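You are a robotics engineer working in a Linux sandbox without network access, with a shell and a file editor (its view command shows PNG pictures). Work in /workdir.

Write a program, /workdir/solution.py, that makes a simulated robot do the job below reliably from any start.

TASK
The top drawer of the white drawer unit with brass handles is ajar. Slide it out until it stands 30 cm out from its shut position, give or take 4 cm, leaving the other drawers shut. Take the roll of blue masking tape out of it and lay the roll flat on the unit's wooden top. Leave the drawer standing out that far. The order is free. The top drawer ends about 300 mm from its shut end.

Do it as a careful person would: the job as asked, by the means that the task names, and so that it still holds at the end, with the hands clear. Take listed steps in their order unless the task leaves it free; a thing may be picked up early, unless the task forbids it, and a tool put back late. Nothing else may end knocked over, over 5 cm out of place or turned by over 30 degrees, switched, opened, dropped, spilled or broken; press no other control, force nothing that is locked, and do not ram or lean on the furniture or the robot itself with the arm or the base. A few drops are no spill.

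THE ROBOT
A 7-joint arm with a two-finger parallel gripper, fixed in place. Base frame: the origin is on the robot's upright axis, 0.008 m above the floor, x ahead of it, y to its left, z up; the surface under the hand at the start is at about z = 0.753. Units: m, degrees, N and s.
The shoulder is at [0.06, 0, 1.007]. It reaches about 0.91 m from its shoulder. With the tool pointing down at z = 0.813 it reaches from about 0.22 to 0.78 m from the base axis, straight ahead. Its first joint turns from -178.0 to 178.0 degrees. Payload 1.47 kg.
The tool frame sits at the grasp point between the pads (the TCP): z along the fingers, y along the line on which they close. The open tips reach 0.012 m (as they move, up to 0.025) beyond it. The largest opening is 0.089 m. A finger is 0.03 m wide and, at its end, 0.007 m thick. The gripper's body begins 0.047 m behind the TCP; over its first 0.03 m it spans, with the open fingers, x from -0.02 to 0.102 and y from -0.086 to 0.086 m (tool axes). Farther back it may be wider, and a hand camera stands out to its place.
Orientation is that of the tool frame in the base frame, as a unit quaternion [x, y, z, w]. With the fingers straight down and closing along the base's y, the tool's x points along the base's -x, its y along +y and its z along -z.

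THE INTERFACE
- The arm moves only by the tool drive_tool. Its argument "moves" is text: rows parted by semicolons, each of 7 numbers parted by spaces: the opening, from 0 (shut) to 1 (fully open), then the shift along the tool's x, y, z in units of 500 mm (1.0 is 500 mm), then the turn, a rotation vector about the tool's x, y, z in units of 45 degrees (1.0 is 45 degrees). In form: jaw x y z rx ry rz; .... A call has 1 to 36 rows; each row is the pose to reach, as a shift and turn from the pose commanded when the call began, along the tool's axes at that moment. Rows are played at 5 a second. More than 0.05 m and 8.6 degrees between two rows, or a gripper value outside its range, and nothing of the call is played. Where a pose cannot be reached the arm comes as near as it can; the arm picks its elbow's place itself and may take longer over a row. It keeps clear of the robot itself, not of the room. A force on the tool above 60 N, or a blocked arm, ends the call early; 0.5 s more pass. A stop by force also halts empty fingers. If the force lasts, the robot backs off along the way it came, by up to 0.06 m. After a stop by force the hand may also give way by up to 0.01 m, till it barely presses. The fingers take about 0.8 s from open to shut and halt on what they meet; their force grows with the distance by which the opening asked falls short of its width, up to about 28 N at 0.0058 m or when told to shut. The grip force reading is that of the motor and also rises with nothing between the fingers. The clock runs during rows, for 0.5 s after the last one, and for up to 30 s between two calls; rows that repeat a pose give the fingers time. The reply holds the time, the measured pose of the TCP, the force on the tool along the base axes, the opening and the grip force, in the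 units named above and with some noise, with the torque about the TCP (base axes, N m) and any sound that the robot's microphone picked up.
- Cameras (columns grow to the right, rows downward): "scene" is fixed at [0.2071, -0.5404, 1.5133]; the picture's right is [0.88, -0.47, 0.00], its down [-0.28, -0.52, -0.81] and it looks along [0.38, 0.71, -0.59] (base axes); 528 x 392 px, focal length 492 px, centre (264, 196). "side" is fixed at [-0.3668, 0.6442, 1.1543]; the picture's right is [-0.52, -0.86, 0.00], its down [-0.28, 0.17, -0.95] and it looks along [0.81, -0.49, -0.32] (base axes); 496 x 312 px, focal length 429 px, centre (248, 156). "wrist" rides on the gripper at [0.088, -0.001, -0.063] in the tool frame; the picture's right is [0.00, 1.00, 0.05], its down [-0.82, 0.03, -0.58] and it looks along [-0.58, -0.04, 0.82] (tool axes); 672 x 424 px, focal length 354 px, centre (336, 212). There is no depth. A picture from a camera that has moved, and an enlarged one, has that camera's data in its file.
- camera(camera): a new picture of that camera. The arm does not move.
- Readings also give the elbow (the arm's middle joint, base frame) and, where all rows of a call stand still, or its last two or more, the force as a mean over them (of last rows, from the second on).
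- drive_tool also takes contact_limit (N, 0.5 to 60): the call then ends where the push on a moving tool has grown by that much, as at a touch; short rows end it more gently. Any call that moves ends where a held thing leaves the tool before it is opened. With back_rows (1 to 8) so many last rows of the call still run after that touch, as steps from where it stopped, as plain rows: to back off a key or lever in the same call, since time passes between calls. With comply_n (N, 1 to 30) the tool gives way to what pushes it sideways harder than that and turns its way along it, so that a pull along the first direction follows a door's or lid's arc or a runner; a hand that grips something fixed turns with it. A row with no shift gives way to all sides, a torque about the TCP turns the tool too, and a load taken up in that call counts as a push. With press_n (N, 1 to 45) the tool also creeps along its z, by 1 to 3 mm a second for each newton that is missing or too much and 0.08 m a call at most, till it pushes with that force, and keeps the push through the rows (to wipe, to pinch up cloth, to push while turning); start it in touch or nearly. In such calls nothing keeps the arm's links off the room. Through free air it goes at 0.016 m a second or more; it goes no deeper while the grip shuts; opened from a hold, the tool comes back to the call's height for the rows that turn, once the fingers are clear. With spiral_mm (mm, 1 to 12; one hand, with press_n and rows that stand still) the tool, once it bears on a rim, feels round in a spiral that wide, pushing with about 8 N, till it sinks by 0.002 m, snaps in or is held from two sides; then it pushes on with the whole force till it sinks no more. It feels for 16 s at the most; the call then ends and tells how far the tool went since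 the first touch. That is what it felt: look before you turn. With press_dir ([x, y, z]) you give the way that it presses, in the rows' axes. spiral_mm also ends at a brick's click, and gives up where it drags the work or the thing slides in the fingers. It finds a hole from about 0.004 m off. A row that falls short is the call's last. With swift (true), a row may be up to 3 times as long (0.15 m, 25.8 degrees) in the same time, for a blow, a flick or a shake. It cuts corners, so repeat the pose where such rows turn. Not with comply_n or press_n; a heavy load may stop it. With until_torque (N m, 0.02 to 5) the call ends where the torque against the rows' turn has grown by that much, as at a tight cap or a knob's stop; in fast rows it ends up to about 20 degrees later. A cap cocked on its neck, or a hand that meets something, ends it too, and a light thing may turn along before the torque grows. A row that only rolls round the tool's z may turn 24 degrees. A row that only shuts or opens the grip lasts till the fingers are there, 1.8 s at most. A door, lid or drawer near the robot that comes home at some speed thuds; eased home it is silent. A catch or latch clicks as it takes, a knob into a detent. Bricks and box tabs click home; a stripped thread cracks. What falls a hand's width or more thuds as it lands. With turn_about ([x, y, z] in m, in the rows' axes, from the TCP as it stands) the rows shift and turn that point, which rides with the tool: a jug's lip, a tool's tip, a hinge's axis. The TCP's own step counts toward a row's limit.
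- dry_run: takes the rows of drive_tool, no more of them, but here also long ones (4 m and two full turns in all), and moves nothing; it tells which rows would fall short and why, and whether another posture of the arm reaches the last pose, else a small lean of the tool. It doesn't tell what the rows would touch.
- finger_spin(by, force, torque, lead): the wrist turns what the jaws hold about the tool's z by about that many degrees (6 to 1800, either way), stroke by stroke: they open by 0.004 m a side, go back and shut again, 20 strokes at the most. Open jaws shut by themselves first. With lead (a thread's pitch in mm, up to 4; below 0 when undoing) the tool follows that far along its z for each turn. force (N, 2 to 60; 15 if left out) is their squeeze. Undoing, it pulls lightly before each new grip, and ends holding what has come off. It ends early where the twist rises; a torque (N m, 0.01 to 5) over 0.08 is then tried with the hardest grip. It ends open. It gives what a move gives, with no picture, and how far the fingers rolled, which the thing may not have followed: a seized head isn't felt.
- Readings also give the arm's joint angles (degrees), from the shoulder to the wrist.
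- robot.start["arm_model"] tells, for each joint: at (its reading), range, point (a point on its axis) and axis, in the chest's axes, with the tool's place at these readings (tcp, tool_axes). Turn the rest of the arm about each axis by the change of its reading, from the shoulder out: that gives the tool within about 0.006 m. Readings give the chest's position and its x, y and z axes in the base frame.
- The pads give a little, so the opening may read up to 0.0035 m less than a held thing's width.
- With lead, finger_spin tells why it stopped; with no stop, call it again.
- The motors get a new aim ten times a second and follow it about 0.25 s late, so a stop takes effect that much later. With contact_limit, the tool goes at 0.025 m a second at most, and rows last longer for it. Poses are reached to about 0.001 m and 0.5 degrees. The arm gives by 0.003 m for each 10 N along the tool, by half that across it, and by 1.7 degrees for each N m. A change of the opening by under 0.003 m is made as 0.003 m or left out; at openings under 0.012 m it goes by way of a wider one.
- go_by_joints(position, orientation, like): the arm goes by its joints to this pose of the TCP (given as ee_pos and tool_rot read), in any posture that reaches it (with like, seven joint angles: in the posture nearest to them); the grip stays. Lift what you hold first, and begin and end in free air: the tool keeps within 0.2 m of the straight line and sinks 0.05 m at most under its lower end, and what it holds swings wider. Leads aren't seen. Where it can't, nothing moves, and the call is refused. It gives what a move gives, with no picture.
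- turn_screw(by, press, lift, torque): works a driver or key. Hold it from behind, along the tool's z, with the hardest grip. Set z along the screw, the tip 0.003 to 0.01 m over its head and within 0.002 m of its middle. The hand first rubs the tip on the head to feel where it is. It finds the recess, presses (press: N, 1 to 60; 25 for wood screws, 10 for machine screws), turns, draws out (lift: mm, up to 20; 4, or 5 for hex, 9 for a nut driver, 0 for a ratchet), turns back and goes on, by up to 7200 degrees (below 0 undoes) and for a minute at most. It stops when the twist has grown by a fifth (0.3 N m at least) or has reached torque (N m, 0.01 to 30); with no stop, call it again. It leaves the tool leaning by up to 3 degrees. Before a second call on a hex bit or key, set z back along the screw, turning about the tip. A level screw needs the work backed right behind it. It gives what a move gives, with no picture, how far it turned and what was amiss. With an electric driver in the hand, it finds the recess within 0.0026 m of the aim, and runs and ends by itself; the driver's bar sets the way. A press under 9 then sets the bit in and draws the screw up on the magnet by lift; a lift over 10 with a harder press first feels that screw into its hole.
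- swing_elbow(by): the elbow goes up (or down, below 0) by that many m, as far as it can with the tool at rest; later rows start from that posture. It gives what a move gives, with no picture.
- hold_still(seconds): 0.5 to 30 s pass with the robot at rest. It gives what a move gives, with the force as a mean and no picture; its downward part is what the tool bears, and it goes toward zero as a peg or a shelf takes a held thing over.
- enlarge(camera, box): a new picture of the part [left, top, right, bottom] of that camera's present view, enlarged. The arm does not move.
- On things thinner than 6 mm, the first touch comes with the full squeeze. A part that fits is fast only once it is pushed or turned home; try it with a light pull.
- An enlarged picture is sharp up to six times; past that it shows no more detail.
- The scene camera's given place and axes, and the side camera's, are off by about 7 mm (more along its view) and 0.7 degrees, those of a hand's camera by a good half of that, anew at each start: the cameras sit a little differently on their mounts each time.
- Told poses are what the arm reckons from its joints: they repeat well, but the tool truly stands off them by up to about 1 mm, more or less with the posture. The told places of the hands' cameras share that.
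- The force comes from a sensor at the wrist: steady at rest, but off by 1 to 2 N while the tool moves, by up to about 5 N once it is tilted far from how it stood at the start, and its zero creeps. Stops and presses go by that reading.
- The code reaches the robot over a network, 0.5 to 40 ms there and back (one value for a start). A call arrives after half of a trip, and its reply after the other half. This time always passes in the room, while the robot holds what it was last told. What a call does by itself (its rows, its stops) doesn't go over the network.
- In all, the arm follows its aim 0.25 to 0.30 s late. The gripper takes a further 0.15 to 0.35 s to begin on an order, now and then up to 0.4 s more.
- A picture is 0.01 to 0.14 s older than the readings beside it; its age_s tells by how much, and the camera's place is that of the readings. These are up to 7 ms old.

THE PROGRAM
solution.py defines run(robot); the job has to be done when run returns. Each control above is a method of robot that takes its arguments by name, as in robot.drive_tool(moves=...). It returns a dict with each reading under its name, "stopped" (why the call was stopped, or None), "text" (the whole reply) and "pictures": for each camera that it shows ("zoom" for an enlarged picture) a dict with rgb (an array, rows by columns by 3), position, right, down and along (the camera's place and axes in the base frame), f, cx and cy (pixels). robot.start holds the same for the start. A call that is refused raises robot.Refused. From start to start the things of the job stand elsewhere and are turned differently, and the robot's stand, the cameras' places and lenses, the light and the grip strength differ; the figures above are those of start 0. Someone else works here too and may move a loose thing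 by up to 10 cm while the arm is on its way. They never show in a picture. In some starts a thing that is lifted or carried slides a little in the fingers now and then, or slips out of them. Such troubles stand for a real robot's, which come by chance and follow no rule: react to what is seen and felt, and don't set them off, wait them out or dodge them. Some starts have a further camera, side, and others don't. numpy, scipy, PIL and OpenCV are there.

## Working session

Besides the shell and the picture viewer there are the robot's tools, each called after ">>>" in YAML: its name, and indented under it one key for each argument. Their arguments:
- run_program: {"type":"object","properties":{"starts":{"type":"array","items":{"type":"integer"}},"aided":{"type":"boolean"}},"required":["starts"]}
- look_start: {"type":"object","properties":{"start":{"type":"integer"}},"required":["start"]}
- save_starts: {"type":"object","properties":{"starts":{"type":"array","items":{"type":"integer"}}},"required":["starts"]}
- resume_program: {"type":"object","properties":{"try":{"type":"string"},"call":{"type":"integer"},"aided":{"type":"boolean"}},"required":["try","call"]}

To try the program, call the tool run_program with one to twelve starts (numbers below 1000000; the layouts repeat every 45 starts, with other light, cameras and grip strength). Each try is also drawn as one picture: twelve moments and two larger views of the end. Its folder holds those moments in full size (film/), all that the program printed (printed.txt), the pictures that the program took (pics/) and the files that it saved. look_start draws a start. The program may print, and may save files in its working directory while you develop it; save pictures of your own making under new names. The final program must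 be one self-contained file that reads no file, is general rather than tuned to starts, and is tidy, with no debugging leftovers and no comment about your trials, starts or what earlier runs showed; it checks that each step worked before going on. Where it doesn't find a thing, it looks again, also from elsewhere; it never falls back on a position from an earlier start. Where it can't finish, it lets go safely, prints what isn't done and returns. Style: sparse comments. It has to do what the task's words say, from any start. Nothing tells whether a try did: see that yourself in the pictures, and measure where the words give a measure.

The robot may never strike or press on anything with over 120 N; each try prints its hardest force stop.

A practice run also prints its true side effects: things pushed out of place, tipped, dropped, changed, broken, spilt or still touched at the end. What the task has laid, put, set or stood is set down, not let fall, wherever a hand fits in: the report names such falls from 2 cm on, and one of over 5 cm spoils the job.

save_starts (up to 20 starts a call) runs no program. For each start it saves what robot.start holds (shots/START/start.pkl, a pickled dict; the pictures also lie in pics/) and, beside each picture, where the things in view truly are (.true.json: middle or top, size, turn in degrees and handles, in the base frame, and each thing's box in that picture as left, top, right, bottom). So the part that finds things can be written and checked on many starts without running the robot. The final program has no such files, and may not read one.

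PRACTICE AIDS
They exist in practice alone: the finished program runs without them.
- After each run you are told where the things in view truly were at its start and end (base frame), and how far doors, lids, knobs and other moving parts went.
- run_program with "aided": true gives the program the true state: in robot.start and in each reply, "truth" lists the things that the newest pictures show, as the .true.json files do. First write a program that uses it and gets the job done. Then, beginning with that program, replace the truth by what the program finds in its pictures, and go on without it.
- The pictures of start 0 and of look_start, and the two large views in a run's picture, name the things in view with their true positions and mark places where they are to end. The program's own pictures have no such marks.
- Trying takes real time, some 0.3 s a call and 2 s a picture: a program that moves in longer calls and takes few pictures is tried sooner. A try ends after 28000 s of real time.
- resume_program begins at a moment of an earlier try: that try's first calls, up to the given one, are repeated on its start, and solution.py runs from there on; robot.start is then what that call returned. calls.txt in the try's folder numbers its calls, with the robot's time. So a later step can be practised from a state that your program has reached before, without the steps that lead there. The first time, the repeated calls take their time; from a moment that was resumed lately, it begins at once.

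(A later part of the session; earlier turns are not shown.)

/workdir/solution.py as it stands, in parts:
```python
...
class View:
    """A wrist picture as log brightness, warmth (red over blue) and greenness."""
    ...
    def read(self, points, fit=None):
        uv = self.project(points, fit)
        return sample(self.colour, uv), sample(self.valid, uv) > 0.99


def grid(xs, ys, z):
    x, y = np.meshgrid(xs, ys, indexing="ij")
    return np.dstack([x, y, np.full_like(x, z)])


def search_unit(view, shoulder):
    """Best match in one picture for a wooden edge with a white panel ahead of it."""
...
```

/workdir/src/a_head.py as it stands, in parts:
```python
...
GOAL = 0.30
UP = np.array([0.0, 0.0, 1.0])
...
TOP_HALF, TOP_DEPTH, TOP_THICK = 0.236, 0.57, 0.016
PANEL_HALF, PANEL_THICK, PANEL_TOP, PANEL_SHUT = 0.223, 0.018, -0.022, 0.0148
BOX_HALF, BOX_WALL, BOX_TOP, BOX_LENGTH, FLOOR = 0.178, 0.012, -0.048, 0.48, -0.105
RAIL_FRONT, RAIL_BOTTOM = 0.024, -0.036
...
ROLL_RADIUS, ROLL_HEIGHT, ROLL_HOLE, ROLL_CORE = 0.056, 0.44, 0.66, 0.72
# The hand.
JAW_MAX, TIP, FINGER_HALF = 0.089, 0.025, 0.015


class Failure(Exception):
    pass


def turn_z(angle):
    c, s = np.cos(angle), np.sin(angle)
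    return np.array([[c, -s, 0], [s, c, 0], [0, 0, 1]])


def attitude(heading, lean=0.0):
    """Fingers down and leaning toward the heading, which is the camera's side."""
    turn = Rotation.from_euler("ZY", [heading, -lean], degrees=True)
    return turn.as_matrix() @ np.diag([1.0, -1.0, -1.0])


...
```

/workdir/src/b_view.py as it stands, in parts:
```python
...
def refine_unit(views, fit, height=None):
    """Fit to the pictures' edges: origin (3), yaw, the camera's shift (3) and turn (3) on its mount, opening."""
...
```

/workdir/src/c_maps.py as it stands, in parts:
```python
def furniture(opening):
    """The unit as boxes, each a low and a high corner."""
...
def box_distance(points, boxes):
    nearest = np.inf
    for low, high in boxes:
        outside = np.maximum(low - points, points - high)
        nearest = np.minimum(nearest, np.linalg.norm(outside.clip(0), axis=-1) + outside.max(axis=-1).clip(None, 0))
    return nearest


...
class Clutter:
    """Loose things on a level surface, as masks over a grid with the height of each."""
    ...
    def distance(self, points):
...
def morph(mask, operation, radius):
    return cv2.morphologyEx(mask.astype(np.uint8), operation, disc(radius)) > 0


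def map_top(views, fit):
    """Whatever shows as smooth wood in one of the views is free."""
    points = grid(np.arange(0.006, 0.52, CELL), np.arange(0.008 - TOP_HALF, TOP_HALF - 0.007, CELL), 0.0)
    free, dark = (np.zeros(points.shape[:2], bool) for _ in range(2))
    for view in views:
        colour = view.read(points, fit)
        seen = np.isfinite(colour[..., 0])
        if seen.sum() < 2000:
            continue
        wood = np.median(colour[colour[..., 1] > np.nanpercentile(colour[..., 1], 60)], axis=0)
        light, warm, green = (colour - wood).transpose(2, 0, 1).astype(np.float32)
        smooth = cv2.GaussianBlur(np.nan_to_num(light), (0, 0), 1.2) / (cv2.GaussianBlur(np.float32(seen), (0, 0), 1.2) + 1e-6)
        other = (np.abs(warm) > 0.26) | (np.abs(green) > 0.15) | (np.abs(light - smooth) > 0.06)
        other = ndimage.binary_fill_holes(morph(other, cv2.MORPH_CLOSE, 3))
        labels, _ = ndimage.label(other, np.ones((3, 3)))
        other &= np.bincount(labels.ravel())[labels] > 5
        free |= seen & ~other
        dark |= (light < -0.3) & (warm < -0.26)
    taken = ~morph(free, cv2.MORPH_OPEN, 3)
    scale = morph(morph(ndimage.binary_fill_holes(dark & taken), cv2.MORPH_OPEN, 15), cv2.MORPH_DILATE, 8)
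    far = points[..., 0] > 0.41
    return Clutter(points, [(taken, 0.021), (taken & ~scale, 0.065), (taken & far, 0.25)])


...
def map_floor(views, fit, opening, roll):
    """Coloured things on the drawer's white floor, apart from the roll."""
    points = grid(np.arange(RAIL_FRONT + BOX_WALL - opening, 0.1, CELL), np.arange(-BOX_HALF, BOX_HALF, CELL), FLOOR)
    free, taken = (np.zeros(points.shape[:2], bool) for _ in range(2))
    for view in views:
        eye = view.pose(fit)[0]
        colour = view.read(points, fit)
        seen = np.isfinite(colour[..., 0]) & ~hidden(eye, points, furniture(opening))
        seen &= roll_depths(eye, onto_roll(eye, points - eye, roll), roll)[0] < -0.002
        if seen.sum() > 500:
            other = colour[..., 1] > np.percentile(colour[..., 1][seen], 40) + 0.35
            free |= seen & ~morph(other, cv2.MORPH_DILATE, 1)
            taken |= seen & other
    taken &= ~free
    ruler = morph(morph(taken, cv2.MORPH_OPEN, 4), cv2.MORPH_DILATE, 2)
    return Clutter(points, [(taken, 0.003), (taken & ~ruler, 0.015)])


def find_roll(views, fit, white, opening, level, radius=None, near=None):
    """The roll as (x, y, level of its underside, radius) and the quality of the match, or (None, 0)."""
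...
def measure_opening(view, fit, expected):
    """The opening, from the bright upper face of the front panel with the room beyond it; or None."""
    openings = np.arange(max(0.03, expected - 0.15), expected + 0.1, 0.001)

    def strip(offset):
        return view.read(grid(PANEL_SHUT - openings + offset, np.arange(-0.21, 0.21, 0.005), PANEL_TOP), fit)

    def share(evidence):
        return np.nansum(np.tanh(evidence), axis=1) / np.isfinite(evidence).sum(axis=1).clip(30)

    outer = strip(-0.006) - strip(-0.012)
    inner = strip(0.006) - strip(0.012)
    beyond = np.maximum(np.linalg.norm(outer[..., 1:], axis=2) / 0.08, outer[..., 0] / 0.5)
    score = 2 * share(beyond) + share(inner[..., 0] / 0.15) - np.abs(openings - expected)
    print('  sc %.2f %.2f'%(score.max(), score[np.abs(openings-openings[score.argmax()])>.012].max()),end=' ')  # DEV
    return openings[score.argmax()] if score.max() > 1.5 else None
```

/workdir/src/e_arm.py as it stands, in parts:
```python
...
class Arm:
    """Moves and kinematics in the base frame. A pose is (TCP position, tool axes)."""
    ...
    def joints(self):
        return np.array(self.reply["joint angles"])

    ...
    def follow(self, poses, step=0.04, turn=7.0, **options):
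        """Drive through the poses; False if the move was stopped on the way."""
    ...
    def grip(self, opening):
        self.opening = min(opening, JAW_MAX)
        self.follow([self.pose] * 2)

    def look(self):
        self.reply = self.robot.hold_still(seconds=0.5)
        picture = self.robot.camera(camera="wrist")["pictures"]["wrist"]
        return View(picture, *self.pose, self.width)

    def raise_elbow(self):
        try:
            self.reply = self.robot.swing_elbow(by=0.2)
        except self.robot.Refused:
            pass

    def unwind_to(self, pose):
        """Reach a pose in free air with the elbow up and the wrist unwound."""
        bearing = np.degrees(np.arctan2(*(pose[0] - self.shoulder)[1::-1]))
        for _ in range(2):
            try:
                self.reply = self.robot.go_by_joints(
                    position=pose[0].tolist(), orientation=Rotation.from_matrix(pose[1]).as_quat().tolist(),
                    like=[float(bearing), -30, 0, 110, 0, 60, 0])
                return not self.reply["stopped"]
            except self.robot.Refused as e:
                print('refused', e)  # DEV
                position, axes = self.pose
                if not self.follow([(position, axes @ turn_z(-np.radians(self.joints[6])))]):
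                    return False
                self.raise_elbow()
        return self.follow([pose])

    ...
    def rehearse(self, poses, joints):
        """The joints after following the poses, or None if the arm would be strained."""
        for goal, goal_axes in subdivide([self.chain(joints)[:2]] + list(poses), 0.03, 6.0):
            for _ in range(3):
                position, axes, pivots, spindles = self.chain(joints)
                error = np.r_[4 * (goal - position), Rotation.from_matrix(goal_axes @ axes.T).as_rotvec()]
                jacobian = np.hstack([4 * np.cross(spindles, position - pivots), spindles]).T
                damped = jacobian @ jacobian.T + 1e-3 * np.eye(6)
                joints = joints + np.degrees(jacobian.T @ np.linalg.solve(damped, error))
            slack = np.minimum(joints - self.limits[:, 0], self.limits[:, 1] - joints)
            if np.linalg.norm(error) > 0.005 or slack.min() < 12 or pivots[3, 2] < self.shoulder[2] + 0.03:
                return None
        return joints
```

View /workdir/pics/w.png

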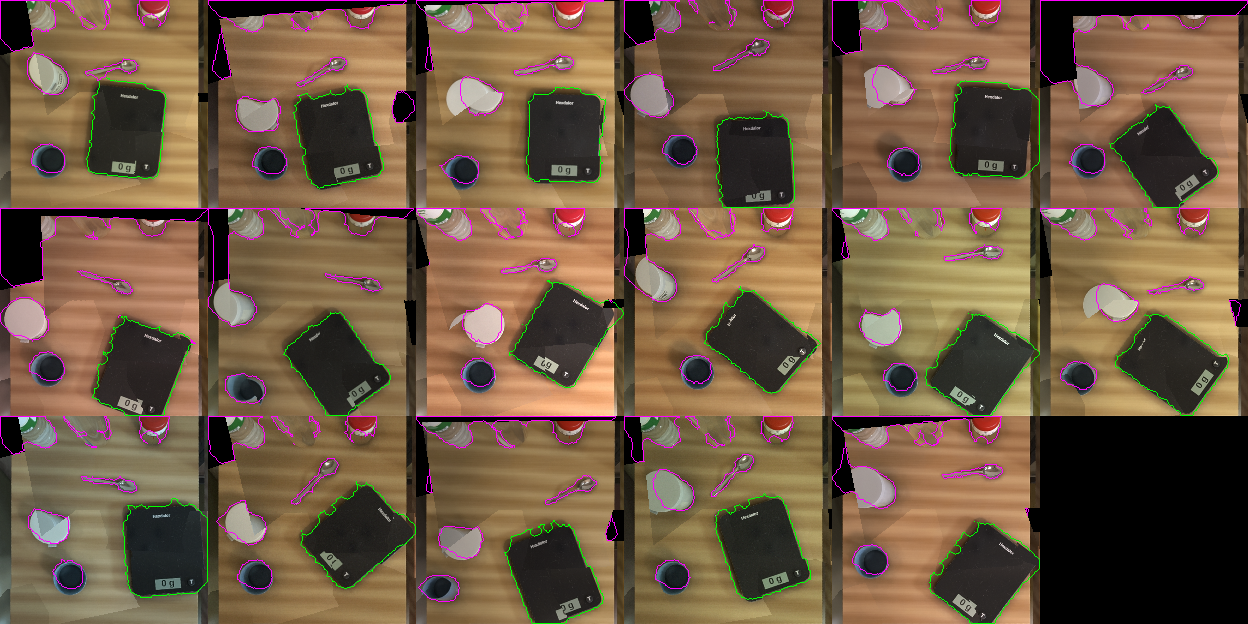

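View /workdir/pics/z.png

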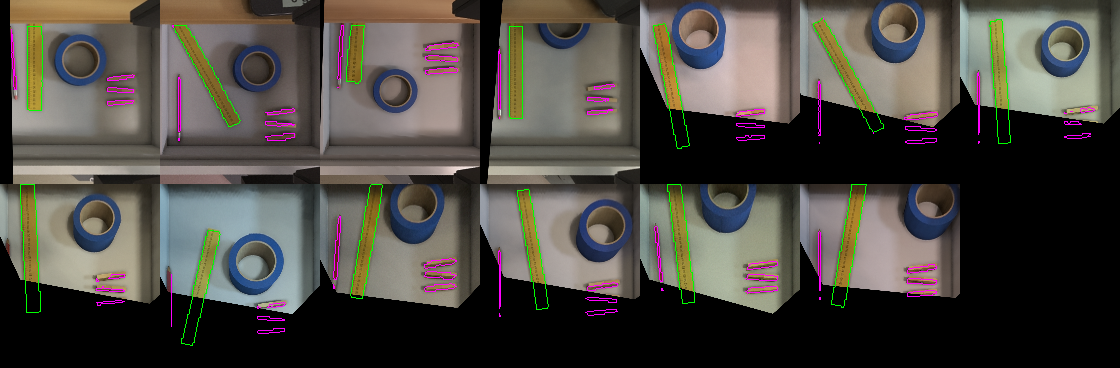

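```bash
cd /workdir && python - <<'EOF'
s=open('src/c_maps.py').read()
s=s.replace("""    print('  sc %.2f %.2f'%(score.max(), score[np.abs(openings-openings[score.argmax()])>.012].max()),end=' ')  # DEV
""","").replace("score.max() > 1.5","score.max() > 2.0")
s=s.replace("""    taken = ~morph(free, cv2.MORPH_OPEN, 3)
""","""    taken = ~morph(free, cv2.MORPH_OPEN, 6)
""")
s=s.replace("""    far = points[..., 0] > 0.41
    return Clutter(points, [(taken, 0.021), (taken & ~scale, 0.065), (taken & far, 0.25)])
""","""    vessels = morph(morph(taken & ~scale, cv2.MORPH_OPEN, 6), cv2.MORPH_DILATE, 2)
    bottles = taken & (points[..., 0] > 0.42)
    return Clutter(points, [(taken, 0.021), (vessels, 0.065), (bottles, 0.25)])
""")
s=s.replace("""    taken &= ~free
    ruler = morph(morph(taken, cv2.MORPH_OPEN, 4), cv2.MORPH_DILATE, 2)
    return Clutter(points, [(taken, 0.003), (taken & ~ruler, 0.015)])
""","""    taken &= ~free
    ruler = morph(morph(taken, cv2.MORPH_OPEN, 4), cv2.MORPH_DILATE, 3)
    return Clutter(points, [(taken, 0.003), (morph(taken & ~ruler, cv2.MORPH_DILATE, 1), 0.015)])
""")
open('src/c_maps.py','w').write(s)
s=open('src/e_arm.py').read()
s=s.replace("""            if np.linalg.norm(error) > 0.005 or slack.min() < 12 or pivots[3, 2] < self.shoulder[2] + 0.03:
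""","""            if np.linalg.norm(error) > 0.005 or slack.min() < 12 or joints[5] < 8 or pivots[3, 2] < self.shoulder[2]:
""")
open('src/e_arm.py','w').write(s)
EOF
cat > src/d_plan.py <<'EOF'
def shell(low, high, spacing):
    axes = [np.linspace(a, b, int(np.ceil(abs(b - a) / spacing)) + 1) for a, b in zip(low, high)]
    points = np.stack(np.meshgrid(*axes), axis=-1).reshape(-1, 3)
    return points[(np.isclose(points, low) | np.isclose(points, high)).any(axis=1)]


def hand_points(opening, camera):
    """The outside of the hand and wrist in the tool's frame."""
    half = opening / 2
    parts = [shell((-0.021, -0.052, -0.055), (0.021, 0.052, -0.047), 0.018),
             shell((-0.029, -0.052, -0.09), (0.029, 0.052, -0.055), 0.018),
             shell((-0.054, -0.022, -0.115), (-0.03, 0.022, -0.075), 0.025),
             shell((-0.04, -0.045, -0.29), (0.04, 0.045, -0.12), 0.03),
             shell((-0.022, -0.016, -0.03), (0.022, 0.016, 0.002), 0.022) @ camera[1].T + camera[0]]
    for side in (-1, 1):
        for out, z0, z1 in ((0.008, 0.015, TIP), (0.013, -0.019, 0.015), (0.03, -0.033, -0.019), (0.05, -0.06, -0.035)):
            parts.append(shell((-FINGER_HALF, side * half, z0), (FINGER_HALF, side * (half + out), z1), 0.017))
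    return np.vstack(parts)


def pinch_pose(roll, heading, lean, side):
    """One finger in the roll's hole and one outside it, their lowest corner just above the surface."""
    axes, angle = attitude(heading, lean), np.radians(lean)
    depth = ROLL_HEIGHT * roll[3] - TIP_GAP
    ahead = (depth * np.tan(angle) - 2 * FINGER_HALF * np.cos(angle)) / 2
    corner = roll[:3] + turn_z(np.radians(heading)) @ (ahead, side * 0.76 * roll[3], TIP_GAP)
    return corner - axes @ CORNER, axes


def reach_pose(corner, heading):
    """Shut fingers with their lowest corner at a point, as flat as passing under the top needs."""
    depth = corner[0] + 0.052 * abs(np.sin(np.radians(heading)))
    axes = attitude(heading, np.interp(depth, (0.01, 0.025, 0.04, 0.05, 0.06), (50, 60, 72, 77, 79)))
    return corner - axes @ CORNER, axes


def shifted(pose, shift):
    return pose[0] + shift, pose[1]


class Planner:
    """Chooses how to take the roll and where to lay it, in the unit's frame."""

    def __init__(self, camera, shoulder, opening, top, floor=None):
        self.shoulder, self.top, self.floor = shoulder, top, floor
        self.open_hand, self.shut_hand = hand_points(PINCH_OPENING, camera), hand_points(0.0, camera)
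        surroundings = [((-1, TOP_HALF + 0.06, -1), (1, 1, 1)),
                        ((0.1, -1, -1), (1, -TOP_HALF - 0.05, 0.13)),
                        ((-1, -1, -1), (1, -TOP_HALF, -0.01)),
                        ((-1, -1, -1), (-opening, 1, -0.01))]
        self.boxes = np.vstack([furniture(opening), surroundings])

    def room(self, points):
        return np.minimum(box_distance(points, self.boxes), self.top.distance(points)).min(axis=-1)

    def floor_room(self, points):
        return self.floor.distance(points).min() if self.floor else 1.0

    @staticmethod
    def swept(hand, poses):
        return np.vstack([position + hand @ axes.T for position, axes in poses])

    def bearing(self, points):
        return np.degrees(np.arctan2(points[..., 1] - self.shoulder[1], points[..., 0] - self.shoulder[0]))

    def stretch(self, positions, axes):
        """Distance from the shoulder to the wrist."""
        wrist = positions - 0.247 * axes[:, 2] - self.shoulder
        along = wrist @ axes[:, 2]
        return np.hypot(along, np.sqrt((wrist * wrist).sum(axis=-1) - along ** 2) - 0.076)

    def panel_pose(self, opening):
        poses = [(np.array([PANEL_SHUT - opening, y, PANEL_TOP + TIP - 0.018]), attitude(90))
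                 for y in (0.06, 0.09, 0.03, 0.12, 0.0, -0.03)]
        return max(poses, key=lambda pose: min(self.top.distance(self.swept(self.open_hand, [pose])).min(), 0.015))

    @staticmethod
    def way_out(roll, pose):
        """Shifts that take the pinched roll off its surface and out from under the top."""
        shifts = [pose[1][:, 2] * 0.028 / pose[1][2, 2]]
        excess = roll[0] + shifts[0][0] + roll[3] + 0.018
        if roll[2] < RAIL_BOTTOM and excess > 0:
            shifts.append(shifts[0] - (excess, 0, 0))
        return shifts

    def grasps(self, roll):
        found = []
        for lean, cost in ((0, 0.002), (20, 0.0), (35, 0.001), (45, 0.01)):
            for heading in range(-50, 181, 10):
                for side in (-1, 1):
                    pose = pinch_pose(roll, heading, lean, side)
                    way = [pose] + [shifted(pose, shift) for shift in self.way_out(roll, pose)]
                    points = self.swept(self.open_hand, way + [shifted(way[-1], 0.04 * UP)])
                    room = self.room(points[points[:, 2] > roll[2] + 0.012])
                    if room > 0.004 and self.stretch(*pose) < MAX_STRETCH:
                        loose = self.floor_room(points)
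                        score = (min(room, 0.015) + min(loose, 0.008) + 4 * min(loose, 0) - cost
                                 - 2e-5 * abs(heading - self.bearing(pose[0])))
                        found.append((score, heading, lean, side))
        return sorted(found, reverse=True)

    def spots(self, radius, avoid):
        points = grid(np.arange(0.04, 0.4, 0.006), np.arange(-0.198, 0.2, 0.006), 0.0).reshape(-1, 3)
        gap = self.top.distance(points) - radius
        margin = np.minimum(points[:, 0], TOP_HALF - np.abs(points[:, 1])) - radius
        score = (gap.clip(None, 0.025) + 2 * gap.clip(None, 0.01) + 0.5 * margin.clip(None, 0.025)
                 + 2 * margin.clip(None, 0.005) - 0.03 * points[:, 0])
        keep = (gap > 0.002) & (margin > -0.012)
        for place in avoid:
            score -= 0.05 * (np.linalg.norm(points[:, :2] - place[:2], axis=1) < 0.05)
        return points[keep], score[keep]

    def placements(self, spots, radius, lean, side):
        found = []
        for heading in range(-75, 136, 15):
            offset, axes = pinch_pose(np.array([0, 0, 0, radius]), heading, lean, side)
            stretch = self.stretch(spots[0] + offset, axes)
            score = spots[1] - 0.3 * (stretch - 0.6).clip(0) - 6e-5 * np.abs(heading - self.bearing(spots[0]))
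            chosen = [k for k in np.argsort(-score) if stretch[k] < MAX_STRETCH][:60]
            if chosen:
                hand = offset + self.open_hand @ axes.T
                room = self.room(spots[0][chosen, None] + hand[(hand[:, 2] > 0.015) & (hand[:, 2] < 0.15)])
                score = score[chosen] + room.clip(None, 0.015) + 2 * room.clip(None, 0.006)
                if room[score.argmax()] > 0:
                    found.append((score.max(), heading, np.r_[spots[0][chosen[score.argmax()]], radius]))
        return sorted(found, key=lambda entry: -entry[0])

    def carry(self, roll, grasp, spot, end_heading):
        """Poses from the pinch to just above the spot, as low as the things on the top allow."""
        heading, lean, side = grasp
        pose = pinch_pose(roll, *grasp)
        shifts = self.way_out(roll, pose)
        start = roll[:2] + shifts[-1][:2]
        for height in (0.025, 0.045, 0.065, 0.09, 0.12):
            rolls = [np.r_[start + t * (spot[:2] - start), max(height, roll[2] + 0.028), roll[3]] for t in np.linspace(0, 1, 13)]
            over = [pinch_pose(at, angle, lean, side) for at, angle in zip(rolls, np.linspace(heading, end_heading, 13))]
            rims = np.array([at[:3] + turn_z(angle) @ (at[3], 0, 0) for at in rolls for angle in np.arange(0, 6.3, 0.4)])
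            if self.top.distance(np.vstack([rims, self.swept(self.open_hand, over)])).min() > 0.018:
                break
        return [shifted(pose, shift) for shift in shifts] + over

    def transfers(self, roll, avoid):
        """Candidates (grasp, spot, heading there), the best first."""
        spots, placements, ranked = self.spots(roll[3], avoid), {}, []
        for score, heading, lean, side in self.grasps(roll):
            if (lean, side) not in placements:
                placements[lean, side] = self.placements(spots, roll[3], lean, side)[:4]
            ranked += [(score + more, (heading, lean, side), spot, end) for more, end, spot in placements[lean, side]]
        return [entry[1:] for entry in sorted(ranked, key=lambda entry: -entry[0])]

    def drag(self, roll):
        """Heading, and the way of a fingertip that draws the roll out by the top of its near wall; or None."""
        best, height = (-np.inf, None), FLOOR + ROLL_HEIGHT * roll[3]
        for heading in (-25, -20, -15, -10, -5, -2, 5, 10):
            reach = 0.08 - 0.052 * abs(np.sin(np.radians(heading)))
            start = np.array([min(roll[0] - 0.82 * roll[3], reach), roll[1], height])
            bite = start[0] - (roll[0] - roll[3])
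            for aside in (0.0, 0.02, -0.02, 0.04, -0.04, 0.06):
                way = np.linspace(0, 1, 25)[:, None] * (min(-0.015 - roll[0], -0.035), aside, 0)
                hand = self.swept(self.shut_hand, [reach_pose(corner, heading) for corner in start + way[::3]])
                room = min(box_distance(hand, self.boxes[2:]).min(), self.top.distance(hand).min())
                if bite < 0 or room < 0.001 or abs(roll[1] + aside) + roll[3] > BOX_HALF + 0.005:
                    continue
                score = (3 * min(bite, 0.008) + min(room, 0.008) + min(self.floor_room(hand), 0.004)
                         + 0.5 * min(self.floor_room(roll[:3] + way[6:]) - roll[3], 0.015)
                         - 0.05 * abs(aside) - 0.08 * max(0, -0.04 - roll[1] - aside) - 1e-4 * abs(heading + 12))
                if score > best[0]:
                    best = (score, (heading, start + way))
        return best[1]


EOF
python - <<'EOF'
s=open('/workdir/src/a_head.py').read()
s=s.replace('''JAW_MAX, TIP, FINGER_HALF = 0.089, 0.025, 0.015
''','''JAW_MAX, TIP, FINGER_HALF = 0.089, 0.025, 0.015
CORNER = np.array([-FINGER_HALF, 0.0, TIP])
PINCH_OPENING, TIP_GAP, MAX_STRETCH = 0.045, 0.0045, 0.632
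''')
open('/workdir/src/a_head.py','w').write(s)
EOF
cat > src/f_job.py <<'EOF'
class Job:
    def __init__(self, robot):
        self.arm = Arm(robot)
        position, axes = self.arm.pose
        view = View(robot.start["pictures"]["wrist"], position, axes, self.arm.width)
        self.camera = axes.T @ (view.position - position), axes.T @ view.axes
        self.fit = self.white = self.top = self.floor = self.opening = self.radius = None
        self.views, self.bad_spots = [], []
        self.widest = 0.42
        self.roll_laid = self.drawer_set = False

    def to_base(self, pose):
        turn = turn_z(self.fit[3])
        return self.fit[:3] + turn @ pose[0], turn @ pose[1]

    def to_unit(self, point):
        return turn_z(self.fit[3]).T @ (point - self.fit[:3])

    @property
    def pose(self):
        position, axes = self.arm.pose
        return self.to_unit(position), turn_z(self.fit[3]).T @ axes

    @property
    def corner(self):
        position, axes = self.pose
        return position + axes @ CORNER

    def planner(self):
        return Planner(self.camera, self.to_unit(self.arm.shoulder), self.opening, self.top, self.floor)

    def move(self, *poses, **options):
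        return self.arm.follow([self.to_base(pose) for pose in poses], **options)

    def feel(self, *poses, limit=4.0, step=0.005):
        """Move slowly; True if the way was free."""
        return self.move(*poses, step=step, turn=3.0, contact_limit=limit)

    def travel(self, pose):
        """Go to a pose in free air, passing above the things on the top."""
        here = self.pose
        way = [shifted(end, max(0.0, 0.12 - end[0][2]) * UP) for end in (here, pose)] + [pose]
        if not self.move(*way):
            raise Failure("the arm met something on its way")
        if abs(self.arm.joints[2]) > 45:
            self.arm.raise_elbow()

    def look_from(self, position, heading, lean):
        self.travel((np.array(position, float), attitude(heading, lean)))
        return self.arm.look()

    def find_unit(self):
        arm, views, score = self.arm, [], 0.0
        first = 25 if arm.pose[0][1] > 0 else -25
        for bearing in (first, 0, -first, -2 * first, 2 * first):
            pose = arm.shoulder + turn_z(np.radians(bearing)) @ (0.37, 0, 0.15), attitude(bearing, 42)
            if not (arm.follow([pose]) if views else arm.unwind_to(pose)):
                raise Failure("the arm met something while looking for the drawer unit")
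            views.append(arm.look())
            score, fit = search_unit(views, arm.shoulder)
            if score > 3.4:
                break
        if score < 2.6:
            raise Failure("the drawer unit wasn't found")
        self.fit = fit
        for place in (((-0.06, 0, 0.3), 0, 35), *TOP_VIEWS, ((0, 0, 0.2), 90, 10)):
            self.views.append(self.look_from(*place))
            self.fit, agreement = refine_unit(self.views, self.fit)
        if agreement < 0.5:
            raise Failure("the drawer unit's edges weren't made out")
        panel = grid([PANEL_SHUT - self.fit[10]], np.arange(-0.2, 0.2, 0.01), PANEL_TOP)
        self.white = np.nanmedian(self.views[0].read(panel, self.fit)[0], axis=0)
        self.opening = self.fit[10]
        self.top = map_top(self.views, self.fit)

    def feel_height(self):
        """Touch the panel's upper face, since the pictures leave the height a few millimetres in doubt."""
        pose = self.planner().panel_pose(self.opening)
        self.arm.opening = 0.0
        self.travel(shifted(pose, 0.045 * UP))
        self.views.append(self.arm.look())
        if self.feel(pose, limit=3.0, step=0.002):
            raise Failure("the drawer's front wasn't where it was seen")
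        height = self.arm.pose[0][2] - TIP - PANEL_TOP
        self.move(shifted(self.pose, 0.015 * UP))
        self.fit, _ = refine_unit(self.views, self.fit, height)
        self.opening = self.fit[10]
        self.top = map_top(self.views[:-1], self.fit)

    def take_panel(self):
        for _ in range(3):
            pose = self.planner().panel_pose(self.opening)
            gap = self.opening - PANEL_SHUT - PANEL_THICK / 2
            self.arm.opening = float(np.clip(gap + 0.008, 0.028, 0.07))
            above = shifted(pose, 0.035 * UP)
            if np.linalg.norm(above[0] - self.pose[0]) > 0.03:
                self.travel(above)
            self.arm.grip(self.arm.opening)
            if self.feel(above, pose, limit=5.0):
                opened = self.arm.opening
                self.arm.grip(0.0)
                if abs(self.arm.width - PANEL_THICK) < 0.005:
                    return
                self.arm.grip(opened)
            self.look_at_drawer()
        raise Failure("the drawer's front couldn't be gripped")

    def slide_drawer(self, target):
        """Slide the drawer by its front; the robot's own stand may stop it short."""
        self.take_panel()
        position, axes = self.pose

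        def at(opening):
            return np.array([PANEL_SHUT - opening, *position[1:]]), axes

        free = True
        if target < self.opening or self.opening < 0.24:
            free = self.move(at(target if target < self.opening else 0.25), step=0.012)
        if free and target > self.opening:
            free = self.feel(at(target), limit=10.0)
            if not free and PANEL_SHUT - self.pose[0][0] < GOAL - 0.03:
                free = self.feel(at(target), limit=45.0)
            if not free:
                self.move(shifted(self.pose, (0.001, 0, 0)))
                self.widest = PANEL_SHUT - self.pose[0][0]
        self.opening = PANEL_SHUT - self.pose[0][0]
        self.arm.grip(0.04)
        self.move(shifted(self.pose, 0.05 * UP))

    def look_at_drawer(self):
        view = self.look_from((-self.opening / 2, 0.02, 0.22), 90, 22)
        seen = measure_opening(view, self.fit, self.opening)
        if seen is not None and abs(seen - self.opening) > 0.005:
            self.opening = seen
        return view, seen

    def spot_roll(self, views, level, near=None):
        return find_roll(views, self.fit, self.white, self.opening, level, self.radius, near)

    def locate_roll(self):
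        """Look into the drawer, under the top and on the top."""
        views = [self.look_at_drawer()[0]]
        roll, _ = self.spot_roll(views, FLOOR)
        if roll is None or roll[0] > -0.03:
            views.append(self.look_from((-0.16, 0, 0.06), 170, -25))
            self.travel((np.array([-0.15, 0, 0.12]), attitude(80)))
        else:
            views.append(self.look_from((roll[0], np.clip(roll[1], -0.05, 0.05), 0.12), 110, 5))
        roll, quality = self.spot_roll(views, FLOOR)
        if roll is None:
            views = [self.look_from(*place) for place in (((0, 0, 0.3), 0, 35), *TOP_VIEWS)]
            roll, _ = self.spot_roll(views, 0.0)
            return None if roll is None else self.inspect_top(roll)
        if self.radius is None and quality > 0.7 and roll[0] < 0.05:
            self.radius = roll[3]
        if abs(roll[2] - FLOOR) < 0.007:
            roll[2] = FLOOR
        self.floor = map_floor(views, self.fit, self.opening, roll)
        return roll

    def inspect_top(self, place):
        """The roll near a place on the top, seen from two sides."""
        x, y = min(place[0], 0.29), np.clip(place[1], -0.1, 0.06)
        views = [self.look_from((x - 0.05, y + aside, 0.2), 10, 40) for aside in (-0.08, 0.08)]
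        return self.spot_roll(views, 0.0, place)[0]

    def lies_well(self, roll):
        inside = min(roll[0], TOP_HALF - abs(roll[1])) - roll[3]
        return abs(roll[2]) < 0.005 and inside > -0.018 and self.top.distance(roll[:3] * (1, 1, 0)) > roll[3] - 0.006

    def choose_transfer(self, roll):
        planner, reached = self.planner(), {}
        for grasp, spot, heading in planner.transfers(roll, self.bad_spots)[:240]:
            pose = pinch_pose(roll, *grasp)
            way_in = [shifted(pose, shift) for shift in planner.way_out(roll, pose)[::-1]] + [pose]
            if grasp not in reached:
                way = [shifted(way_in[0], max(0.0, 0.12 - way_in[0][0][2]) * UP)] + way_in
                reached[grasp] = self.arm.rehearse(map(self.to_base, way), self.arm.joints)
            if reached[grasp] is not None:
                way = planner.carry(roll, grasp, spot, heading) + [pinch_pose(spot, heading, *grasp[1:])]
                if self.arm.rehearse(map(self.to_base, way), reached[grasp]) is not None:
                    return way_in, way, spot
        return None

    def draw_out(self, roll):
        """Rest the shut fingertips on a roll that lies too deep to pinch, and draw it forward."""
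        plan = self.planner().drag(roll)
        if plan is None:
            raise Failure("the roll lies too far back in the drawer to be reached")
        heading, way = plan
        entry = np.array([min(way[0, 0] - 0.04, -0.04), way[0, 1], way[0, 2] + 0.015])
        swung = np.array([-0.07, 0.0, 0.12]), attitude(-25, 50)
        self.arm.opening = 0.0
        self.travel(swung)
        self.travel(reach_pose(entry + 0.02 * UP, heading))
        inward = [np.array([x, way[0, 1], way[0, 2] + np.interp(x, (0.0, 0.05), (0.008, 0.003))])
                  for x in np.linspace(entry[0], way[0, 0], 25)]
        self.feel(*(reach_pose(corner, heading) for corner in inward), limit=3.0)
        self.feel(shifted(self.pose, (-0.001, 0, way[0, 2] - 0.006 - self.corner[2])), limit=3.0, step=0.002)
        start = self.corner
        outward = [np.array([x, y, start[2]]) for x, y, _ in way if x < start[0]]
        if outward:
            self.move(*(reach_pose(corner, heading) for corner in outward), step=0.01,
                      press_n=3.5, press_dir=(-self.pose[1][2]).tolist())
        end = self.corner * (1, 1, 0) + (0, 0, way[0, 2] + 0.01)
        self.feel(reach_pose(end, heading), reach_pose(np.array([min(end[0], -0.04), end[1], end[2] + 0.015]), heading), limit=8.0)
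        self.travel(swung)

    def pick(self, roll, way_in):
        self.arm.opening = PINCH_OPENING
        self.travel(shifted(way_in[0], 0.04 * UP))
        again, _ = find_roll([self.arm.look()], self.fit, self.white, self.opening, roll[2], roll[3])
        if again is None or np.linalg.norm(again[:2] - roll[:2]) > 0.008:
            return False
        self.feel(*way_in)
        if np.linalg.norm(self.pose[0] - way_in[-1][0]) < 0.008:
            self.arm.grip(0.0)
            if 0.014 < self.arm.width < 0.036:
                return True
            self.arm.grip(PINCH_OPENING)
        self.feel(*(pose for pose in way_in[-2::-1] if pose[0][0] < self.pose[0][0] or pose is way_in[0]), limit=15.0)
        return False

    def lay(self, way, spot):
        """Carry the roll over and set it down; False if it was lost on the way."""
        if not self.move(*way[:-1], step=0.02, turn=5.0) or self.arm.width < 0.012:
            if self.arm.width >= 0.012:
                self.set_down()
            return False
        self.feel(shifted(way[-1], -0.008 * UP), limit=3.0, step=0.004)
        if self.arm.width >= 0.012 and self.pose[0][2] > way[-1][0][2] + 0.004:
            self.feel(way[-1], limit=10.0, step=0.003)
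        self.let_go()
        return True

    def set_down(self):
        self.feel(shifted(self.pose, (FLOOR - self.corner[2]) * UP))
        self.let_go()

    def let_go(self):
        self.arm.grip(max(self.arm.width + 0.016, 0.04))
        self.feel(shifted(self.pose, -0.045 * self.pose[1][:, 2]), limit=15.0)

    def move_roll(self):
        for _ in range(12):
            roll = self.locate_roll()
            in_drawer = roll is None or roll[2] < RAIL_BOTTOM
            if not in_drawer and self.lies_well(roll):
                self.roll_laid = True
                return
            depth = 0.15 if roll is None else roll[0]
            if in_drawer and depth > -0.025 and self.opening < self.widest - 0.008:
                self.slide_drawer(min(self.opening + depth + 0.075, self.widest + 0.003))
                continue
            if roll is None:
                raise Failure("the roll of tape wasn't found")
            plan = self.choose_transfer(roll)
            if plan is None:
                if not in_drawer or depth < -0.06:
                    raise Failure("there is no safe way to take the roll and lay it down")
                self.draw_out(roll)
                continue
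            way_in, way, spot = plan
            if self.pick(roll, way_in) and self.lay(way, spot):
                laid = self.inspect_top(spot)
                if laid is not None and self.lies_well(laid):
                    self.roll_laid = True
                    return
                self.bad_spots.append(spot)
        raise Failure("the roll didn't come to lie flat on the top")

    def set_drawer(self):
        for attempt in range(4):
            target = min(GOAL, self.widest - 0.004)
            _, seen = self.look_at_drawer()
            if abs(self.opening - target) < 0.01 and (seen is not None or attempt):
                break
            self.slide_drawer(target)
        self.drawer_set = abs(self.opening - GOAL) < 0.035

    def withdraw(self):
        if self.arm.opening == 0.0 and self.arm.width > 0.012:
            self.set_down()
        if self.fit is not None:
            if self.corner[2] < 0 and self.corner[0] > -0.03:
                self.feel(shifted(self.pose, (-0.03 - self.corner[0], 0, 0)), limit=15.0)
            self.move(shifted(self.pose, max(0.0, 0.2 - self.pose[0][2]) * UP))


def run(robot):
    job = Job(robot)
    stages = ((job.find_unit, job.feel_height, lambda: job.slide_drawer(GOAL), job.move_roll),
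              (job.withdraw, job.set_drawer), (job.withdraw,))
    for stage in stages:
        try:
            for step in stage:
                step()
        except (Failure, robot.Refused) as trouble:
            print(f"Stopped: {trouble}")
            if job.top is None:
                break
    if not job.roll_laid:
        print("Not done: the roll of tape doesn't lie flat on the unit's top.")
    if not job.drawer_set:
        print("Not done: the top drawer doesn't stand 30 cm out.")
    if job.roll_laid and job.drawer_set:
        print(f"Done: the roll lies on the top and the drawer stands {100 * job.opening:.0f} cm out.")
EOF
cat > trace.py <<'EOF'


# ---- dev tracing
import functools, pickle, time
np.set_printoptions(precision=3, suppress=True, linewidth=200)
_L = open('log.txt', 'w'); _J = []; _V = []
def _log(*a): print(*a, file=_L, flush=True)
def _wrap(cls, name, after):
    f = getattr(cls, name)
    def g(s, *a, **k):
        t = time.process_time(); r = f(s, *a, **k); after(s, a, k, r, time.process_time() - t); return r
    setattr(cls, name, g)
def _follow(s, a, k, r, t):
    j = _J[0]; R = s.reply
    p = j.pose[0] if j.fit is not None else s.pose[0]
    miss = np.linalg.norm(s.pose[0] - a[0][-1][0])
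    _log('   ', R['clock'], p, 'miss %.0f' % (miss * 1000), np.round(R['joint angles']).astype(int), 'F', R['force'], 'w', R['grip_width'], k.get('contact_limit', ''), (R['stopped'] or '')[8:60], 'SHORT' if 'reach' in R['text'] else '')
def _look(s, a, k, r, t):
    _V.append((s.pose, s.width)); _log('  pic', len(_V)); j = _J[0]
    pickle.dump(dict(V=_V, fit=j.fit, white=j.white, camera=j.camera), open('state.pkl', 'wb'))
_wrap(Job, '__init__', lambda s, a, k, r, t: _J.append(s))
_wrap(Arm, 'follow', _follow); _wrap(Arm, 'look', _look)
for _n in 'find_unit feel_height slide_drawer locate_roll inspect_top lies_well draw_out pick lay set_drawer'.split():
    _wrap(Job, _n, lambda s, a, k, r, t, n=_n: _log(n, r, 'opening %.3f' % s.opening, s.fit if n in ('find_unit', 'feel_height') else ''))
_wrap(Job, 'look_at_drawer', lambda s, a, k, r, t: _log(' seen opening', r[1]))
def _ang(R): return int(round(np.degrees(np.arctan2(R[1, 0], R[0, 0])))), int(round(np.degrees(np.arcsin(R[2, 0]))))
_wrap(Job, 'choose_transfer', lambda s, a, k, r, t: _log('plan', r and (_ang(r[0][-1][1]), _ang(r[1][-1][1]), r[2], 'h %.3f' % (r[1][-2][0][2] - r[1][-1][0][2])), '%.1fs' % t))
_wrap(Planner, 'drag', lambda s, a, k, r, t: _log('dragplan', r and (r[0], r[1][0], r[1][-1])))
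def _fn(name, fmt):
    f = globals()[name]
    def g(*a, **k):
        r = f(*a, **k); _log(' ' + name, fmt(r)); return r
    globals()[name] = g
_fn('search_unit', lambda r: (round(float(r[0]), 2), r[1][:4])); _fn('refine_unit', lambda r: (r[0][:4], round(float(r[1]), 2))); _fn('find_roll', lambda r: (r[0], round(float(r[1]), 2)))
EOF
sed -i "s/except self.robot.Refused as e:/except self.robot.Refused:/; /# DEV/d" src/e_arm.py
cat src/*.py trace.py > solution.py; python -m pyflakes solution.py 2>/dev/null; wc solution.py
```

```text
  970  5595 48600 solution.py
```

>>> run_program:
  starts: [4]

```text
start 4: the program crashed; ended at 4 s after 3 calls; force stops 0; side effects: none; picture: runs/021_start4/film.png
truly, at the start (base frame, m): top drawer middle [0.637, 0.238, 0.675], slid to 0.06 (shut 0.0, open 0.475); top of the drawer unit top [0.77, 0.235, 0.768], turned -91.0 degrees; weighing cup middle [0.579, 0.373, 0.793], turned -124.0 degrees; kitchen scale tare button middle [0.564, 0.078, 0.787], slid to -0.0 (shut 0.0, open 0.002)
truly, at the end (base frame, m): top drawer middle [0.637, 0.238, 0.675], slid to 0.06 (shut 0.0, open 0.475); top of the drawer unit top [0.77, 0.235, 0.768], turned -91.0 degrees; kitchen scale tare button middle [0.564, 0.078, 0.787], slid to -0.0 (shut 0.0, open 0.002)
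truly, parts that move: top drawer slides from 0 (shut) to 475 (open) mm: 60 at the start, 60 to 60 on the way, 60 at the end; kitchen scale tare button slides from 0 (shut) to 2 (open) mm: -0 at the start, -0 to -0 on the way, -0 at the end
Traceback (most recent call last):
  File "solution.py", line 926, in run
    step()
    ~~~~^^
  File "solution.py", line 947, in g
    t = time.process_time(); r = f(s, *a, **k); after(s, a, k, r, time.process_time() - t); return r
                                 ~^^^^^^^^^^^^
  File "solution.py", line 695, in find_unit
    for place in (((-0.06, 0, 0.3), 0, 35), *TOP_VIEWS, ((0, 0, 0.2), 90, 10)):
                                             ^^^^^^^^^
NameError: name 'TOP_VIEWS' is not defined
```

```bash
cd /workdir && cat runs/021_start4/log.txt | cut -c1-190
```

```text
  pic 1
 search_unit (4.63, array([ 0.476,  0.223,  0.777, -0.026]))
```

```bash
cd /workdir && python - <<'EOF'
s=open('/workdir/src/a_head.py').read()
s=s.replace('''

class Failure''','''
# Where the hand goes to look at the top: position, heading and lean.
TOP_VIEWS = (((0.12, 0.08, 0.27), 10, 38), ((0.21, -0.09, 0.25), 0, 38))


class Failure''')
open('/workdir/src/a_head.py','w').write(s)
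EOF
wc -l src/*; cat src/*.py trace.py > solution.py
```

```text
   53 src/a_head.py
  128 src/b_view.py
  176 src/c_maps.py
  171 src/d_plan.py
  104 src/e_arm.py
  307 src/f_job.py
  939 total
```

>>> run_program:
  starts: [4]

```text
start 4: the program ran to its end; ended at 105 s after 64 calls; force stops 0; side effects: none; picture: runs/022_start4/film.png
truly, at the start (base frame, m): top drawer middle [0.637, 0.238, 0.675], slid to 0.06 (shut 0.0, open 0.475); top of the drawer unit top [0.77, 0.235, 0.768], turned -91.0 degrees; weighing cup middle [0.579, 0.373, 0.793], turned -124.0 degrees; kitchen scale tare button middle [0.564, 0.078, 0.787], slid to -0.0 (shut 0.0, open 0.002)
truly, at the end (base frame, m): top drawer middle [0.4, 0.242, 0.675], slid to 0.2975 (shut 0.0, open 0.475); masking tape middle [0.651, 0.297, 0.782], turned -63.0 degrees; top of the drawer unit top [0.77, 0.235, 0.768], turned -91.0 degrees; weighing cup middle [0.579, 0.373, 0.793], turned -124.0 degrees; clothes peg's jaw middle [0.325, 0.137, 0.672], turned to -0.0 degrees (shut 0.0, open 14.0); clothes peg's jaw middle [0.354, 0.137, 0.672], turned to -0.0 degrees (shut 0.0, open 14.0); clothes peg's jaw middle [0.385, 0.136, 0.672], turned to -0.0 degrees (shut 0.0, open 14.0); clothes peg middle [0.324, 0.143, 0.665], turned -86.0 degrees; clothes peg middle [0.354, 0.143, 0.665], turned -95.0 degrees; clothes peg middle [0.384, 0.142, 0.665], turned -83.0 degrees; kitchen scale tare button middle [0.564, 0.078, 0.787], slid to -0.0 (shut 0.0, open 0.002); ruler middle [0.468, 0.351, 0.664], turned -1.0 degrees; pencil middle [0.424, 0.404, 0.667], turned 3.0 degrees; kitchen scale middle [0.652, 0.129, 0.777], turned -93.0 degrees
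truly, parts that move: top drawer slides from 0 (shut) to 475 (open) mm: 60 at the start, 60 to 297.7 on the way, 297.5 at the end; kitchen scale tare button slides from 0 (shut) to 2 (open) mm: -0 at the start, -0 to -0 on the way, -0 at the end; dial turns from 0 (shut) to 355 (open) degrees: 0 at the start, 0 to 0 on the way, 0 at the end; curing box lid turns from 0 (shut) to 105 (open) degrees: -0 at the start, -0 to -0 on the way, -0 at the end; turntable platter turns from 0 (shut) to 360 (open) degrees: 0 at the start, 0 to 0 on the way, 0 at the end; clothes peg's jaw turns from 0 (shut) to 14 (open) degrees: -0 at the start, -0 to -0 on the way, -0 at the end; clothes peg's jaw turns from 0 (shut) to 14 (open) degrees: -0 at the start, -0 to -0 on the way, -0 at the end; clothes peg's jaw turns from 0 (shut) to 14 (open) degrees: -0 at the start, -0 to -0 on the way, -0 at the end
Done: the roll lies on the top and the drawer stands 30 cm out.
```

```bash
cd /workdir && cat runs/022_start4/log.txt | cut -c1-170
```

```text
  pic 1
 search_unit (4.64, array([ 0.476,  0.223,  0.777, -0.026]))
    7.2 [-0.06  -0.     0.299] miss 1 [ -9 -44  41 140  13  45  26] F [0.1, -0.2, 0.1] w 0.0889   
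  pic 2
 refine_unit (array([ 0.473,  0.219,  0.788, -0.023]), 0.92)
    10.4 [0.121 0.08  0.27 ] miss 1 [-38  11  74 111 -44  38  53] F [-0.5, -0.7, 0.2] w 0.0889   
  pic 3
 refine_unit (array([ 0.474,  0.238,  0.759, -0.02 ]), 0.95)
    14.4 [ 0.21 -0.09  0.25] miss 1 [-41  20  60 110 -53  32  53] F [-0.1, -0.4, 0.3] w 0.0889   
  pic 4
 refine_unit (array([ 0.475,  0.238,  0.759, -0.018]), 0.94)
    20.2 [-0.    -0.001  0.201] miss 1 [-62  30  97 121 -26  59 -42] F [0.3, 0.1, -0.1] w 0.0889   
  pic 5
 refine_unit (array([ 0.478,  0.24 ,  0.76 , -0.017]), 0.92)
find_unit None opening 0.059 [ 0.478  0.24   0.76  -0.017 -0.003 -0.002 -0.     0.001 -0.004 -0.004  0.059]
    25.9 [-0.045  0.059  0.029] miss 2 [-88 -31 126 124  37  44 -76] F [0.1, 0.1, 0.2] w 0.0   
  pic 6
    31.2 [-0.045  0.06   0.012] miss 27 [-116  -23  156  126   16   35  -62] F [-0.1, -0.2, 0.7] w 0.0 3.0 in row 12: the force on the tool changed by as much  
    32.0 [-0.045  0.059  0.026] miss 1 [-112  -21  151  126   17   37  -62] F [0.1, 0.2, 0.0] w 0.0   
 refine_unit (array([ 0.48 ,  0.239,  0.769, -0.017]), 0.88)
feel_height None opening 0.059 [ 0.48   0.239  0.769 -0.017 -0.002 -0.003 -0.008  0.002 -0.003 -0.004  0.059]
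    33.9 [-0.046  0.061  0.018] miss 0 [-112  -21  151  126   17   37  -62] F [0.1, 0.0, 0.1] w 0.0431   
    36.2 [-0.045  0.06  -0.015] miss 0 [-114  -26  153  126   22   33  -66] F [0.2, 0.0, 0.1] w 0.0431 5.0  
    37.7 [-0.045  0.06  -0.015] miss 0 [-114  -26  153  126   22   33  -66] F [-1.1, 0.5, 1.9] w 0.018   
    41.5 [-0.233  0.06  -0.015] miss 2 [-88  -8 148 153  11  21 -38] F [3.3, -2.3, -0.1] w 0.018   
    44.2 [-0.282  0.06  -0.015] miss 3 [-81  -4 148 157   6  20 -27] F [10.6, -3.1, 0.0] w 0.018 10.0  
    46.1 [-0.282  0.06  -0.015] miss 0 [-81  -4 148 157   6  20 -27] F [0.1, 0.2, 0.1] w 0.04   
    47.1 [-0.286  0.06   0.036] miss 4 [-81   9 145 156 -10  31 -16] F [0.0, 0.2, 0.0] w 0.04   
slide_drawer None opening 0.297 
    49.4 [-0.148  0.021  0.219] miss 2 [-93  42 134 145 -17  51 -34] F [0.3, 0.1, 0.1] w 0.04   
  pic 7
 seen opening 0.29511533597993655
 find_roll (array([-0.054,  0.004, -0.105,  0.059]), 0.83)
    53.7 [-0.053  0.004  0.12 ] miss 1 [-112    0  144  131    6   48  -81] F [0.2, 0.3, 0.0] w 0.04   
  pic 8
 find_roll (array([-0.055,  0.005, -0.103,  0.059]), 0.85)
locate_roll [-0.055  0.005 -0.105  0.059] opening 0.297 
plan ((80, 20), (90, 20), array([0.166, 0.06 , 0.   , 0.059]), 'h 0.090') 0.8s
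    59.8 [-0.121 -0.002 -0.003] miss 1 [ -93   -9  134  151   74   20 -107] F [0.2, 0.4, 0.0] w 0.0449   
  pic 9
 find_roll (array([-0.054,  0.005, -0.105,  0.059]), 0.89)
    66.3 [-0.099  0.008 -0.072] miss 1 [-102  -30  143  140   97   28 -125] F [0.4, 0.0, 0.4] w 0.0449 4.0  
    67.9 [-0.099  0.009 -0.072] miss 0 [-102  -30  143  140   97   28 -125] F [0.4, 0.4, 0.5] w 0.022   
pick True opening 0.297 
    77.3 [0.122 0.055 0.122] miss 1 [-124  -34  138   95   48   60  -94] F [0.1, 0.3, -1.0] w 0.022   
    82.9 [0.122 0.055 0.033] miss 8 [-127  -41  143   97   56   53 -101] F [0.2, 0.0, 0.5] w 0.022 3.0 in row 25: the force on the tool changed by as much  
    85.0 [0.121 0.056 0.032] miss 1 [-127  -41  143   98   56   52 -101] F [0.2, 0.3, 0.0] w 0.0405   
    87.3 [0.121 0.039 0.074] miss 1 [-125  -37  140   99   52   56 -100] F [0.5, 0.3, 0.2] w 0.0405 15.0  
lay True opening 0.297 
    90.8 [ 0.117 -0.02   0.2  ] miss 1 [-74 -25  98 128  46  13 -17] F [0.3, 0.0, 0.5] w 0.0405   
  pic 10
    95.4 [0.115 0.14  0.2  ] miss 1 [-93 -27 126 111   1  17  34] F [0.0, -0.4, 0.2] w 0.0405   
  pic 11
 find_roll (array([0.171, 0.06 , 0.002, 0.059]), 0.86)
inspect_top [0.171 0.06  0.002 0.059] opening 0.297 
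lies_well True opening 0.297 
    98.9 [0.116 0.14  0.2  ] miss 0 [-119  -19  154  109  -32   21   56] F [0.1, -0.3, 0.3] w 0.0405   
    102.2 [-0.149  0.019  0.221] miss 1 [-103   38  143  146   -8   50  -42] F [0.5, 0.4, 0.1] w 0.0405   
  pic 12
 seen opening 0.29511533597993655
set_drawer None opening 0.297 
    105.1 [-0.148  0.019  0.221] miss 0 [-121   32  159  146    7   50  -54] F [0.3, 0.1, 0.2] w 0.0405   
```

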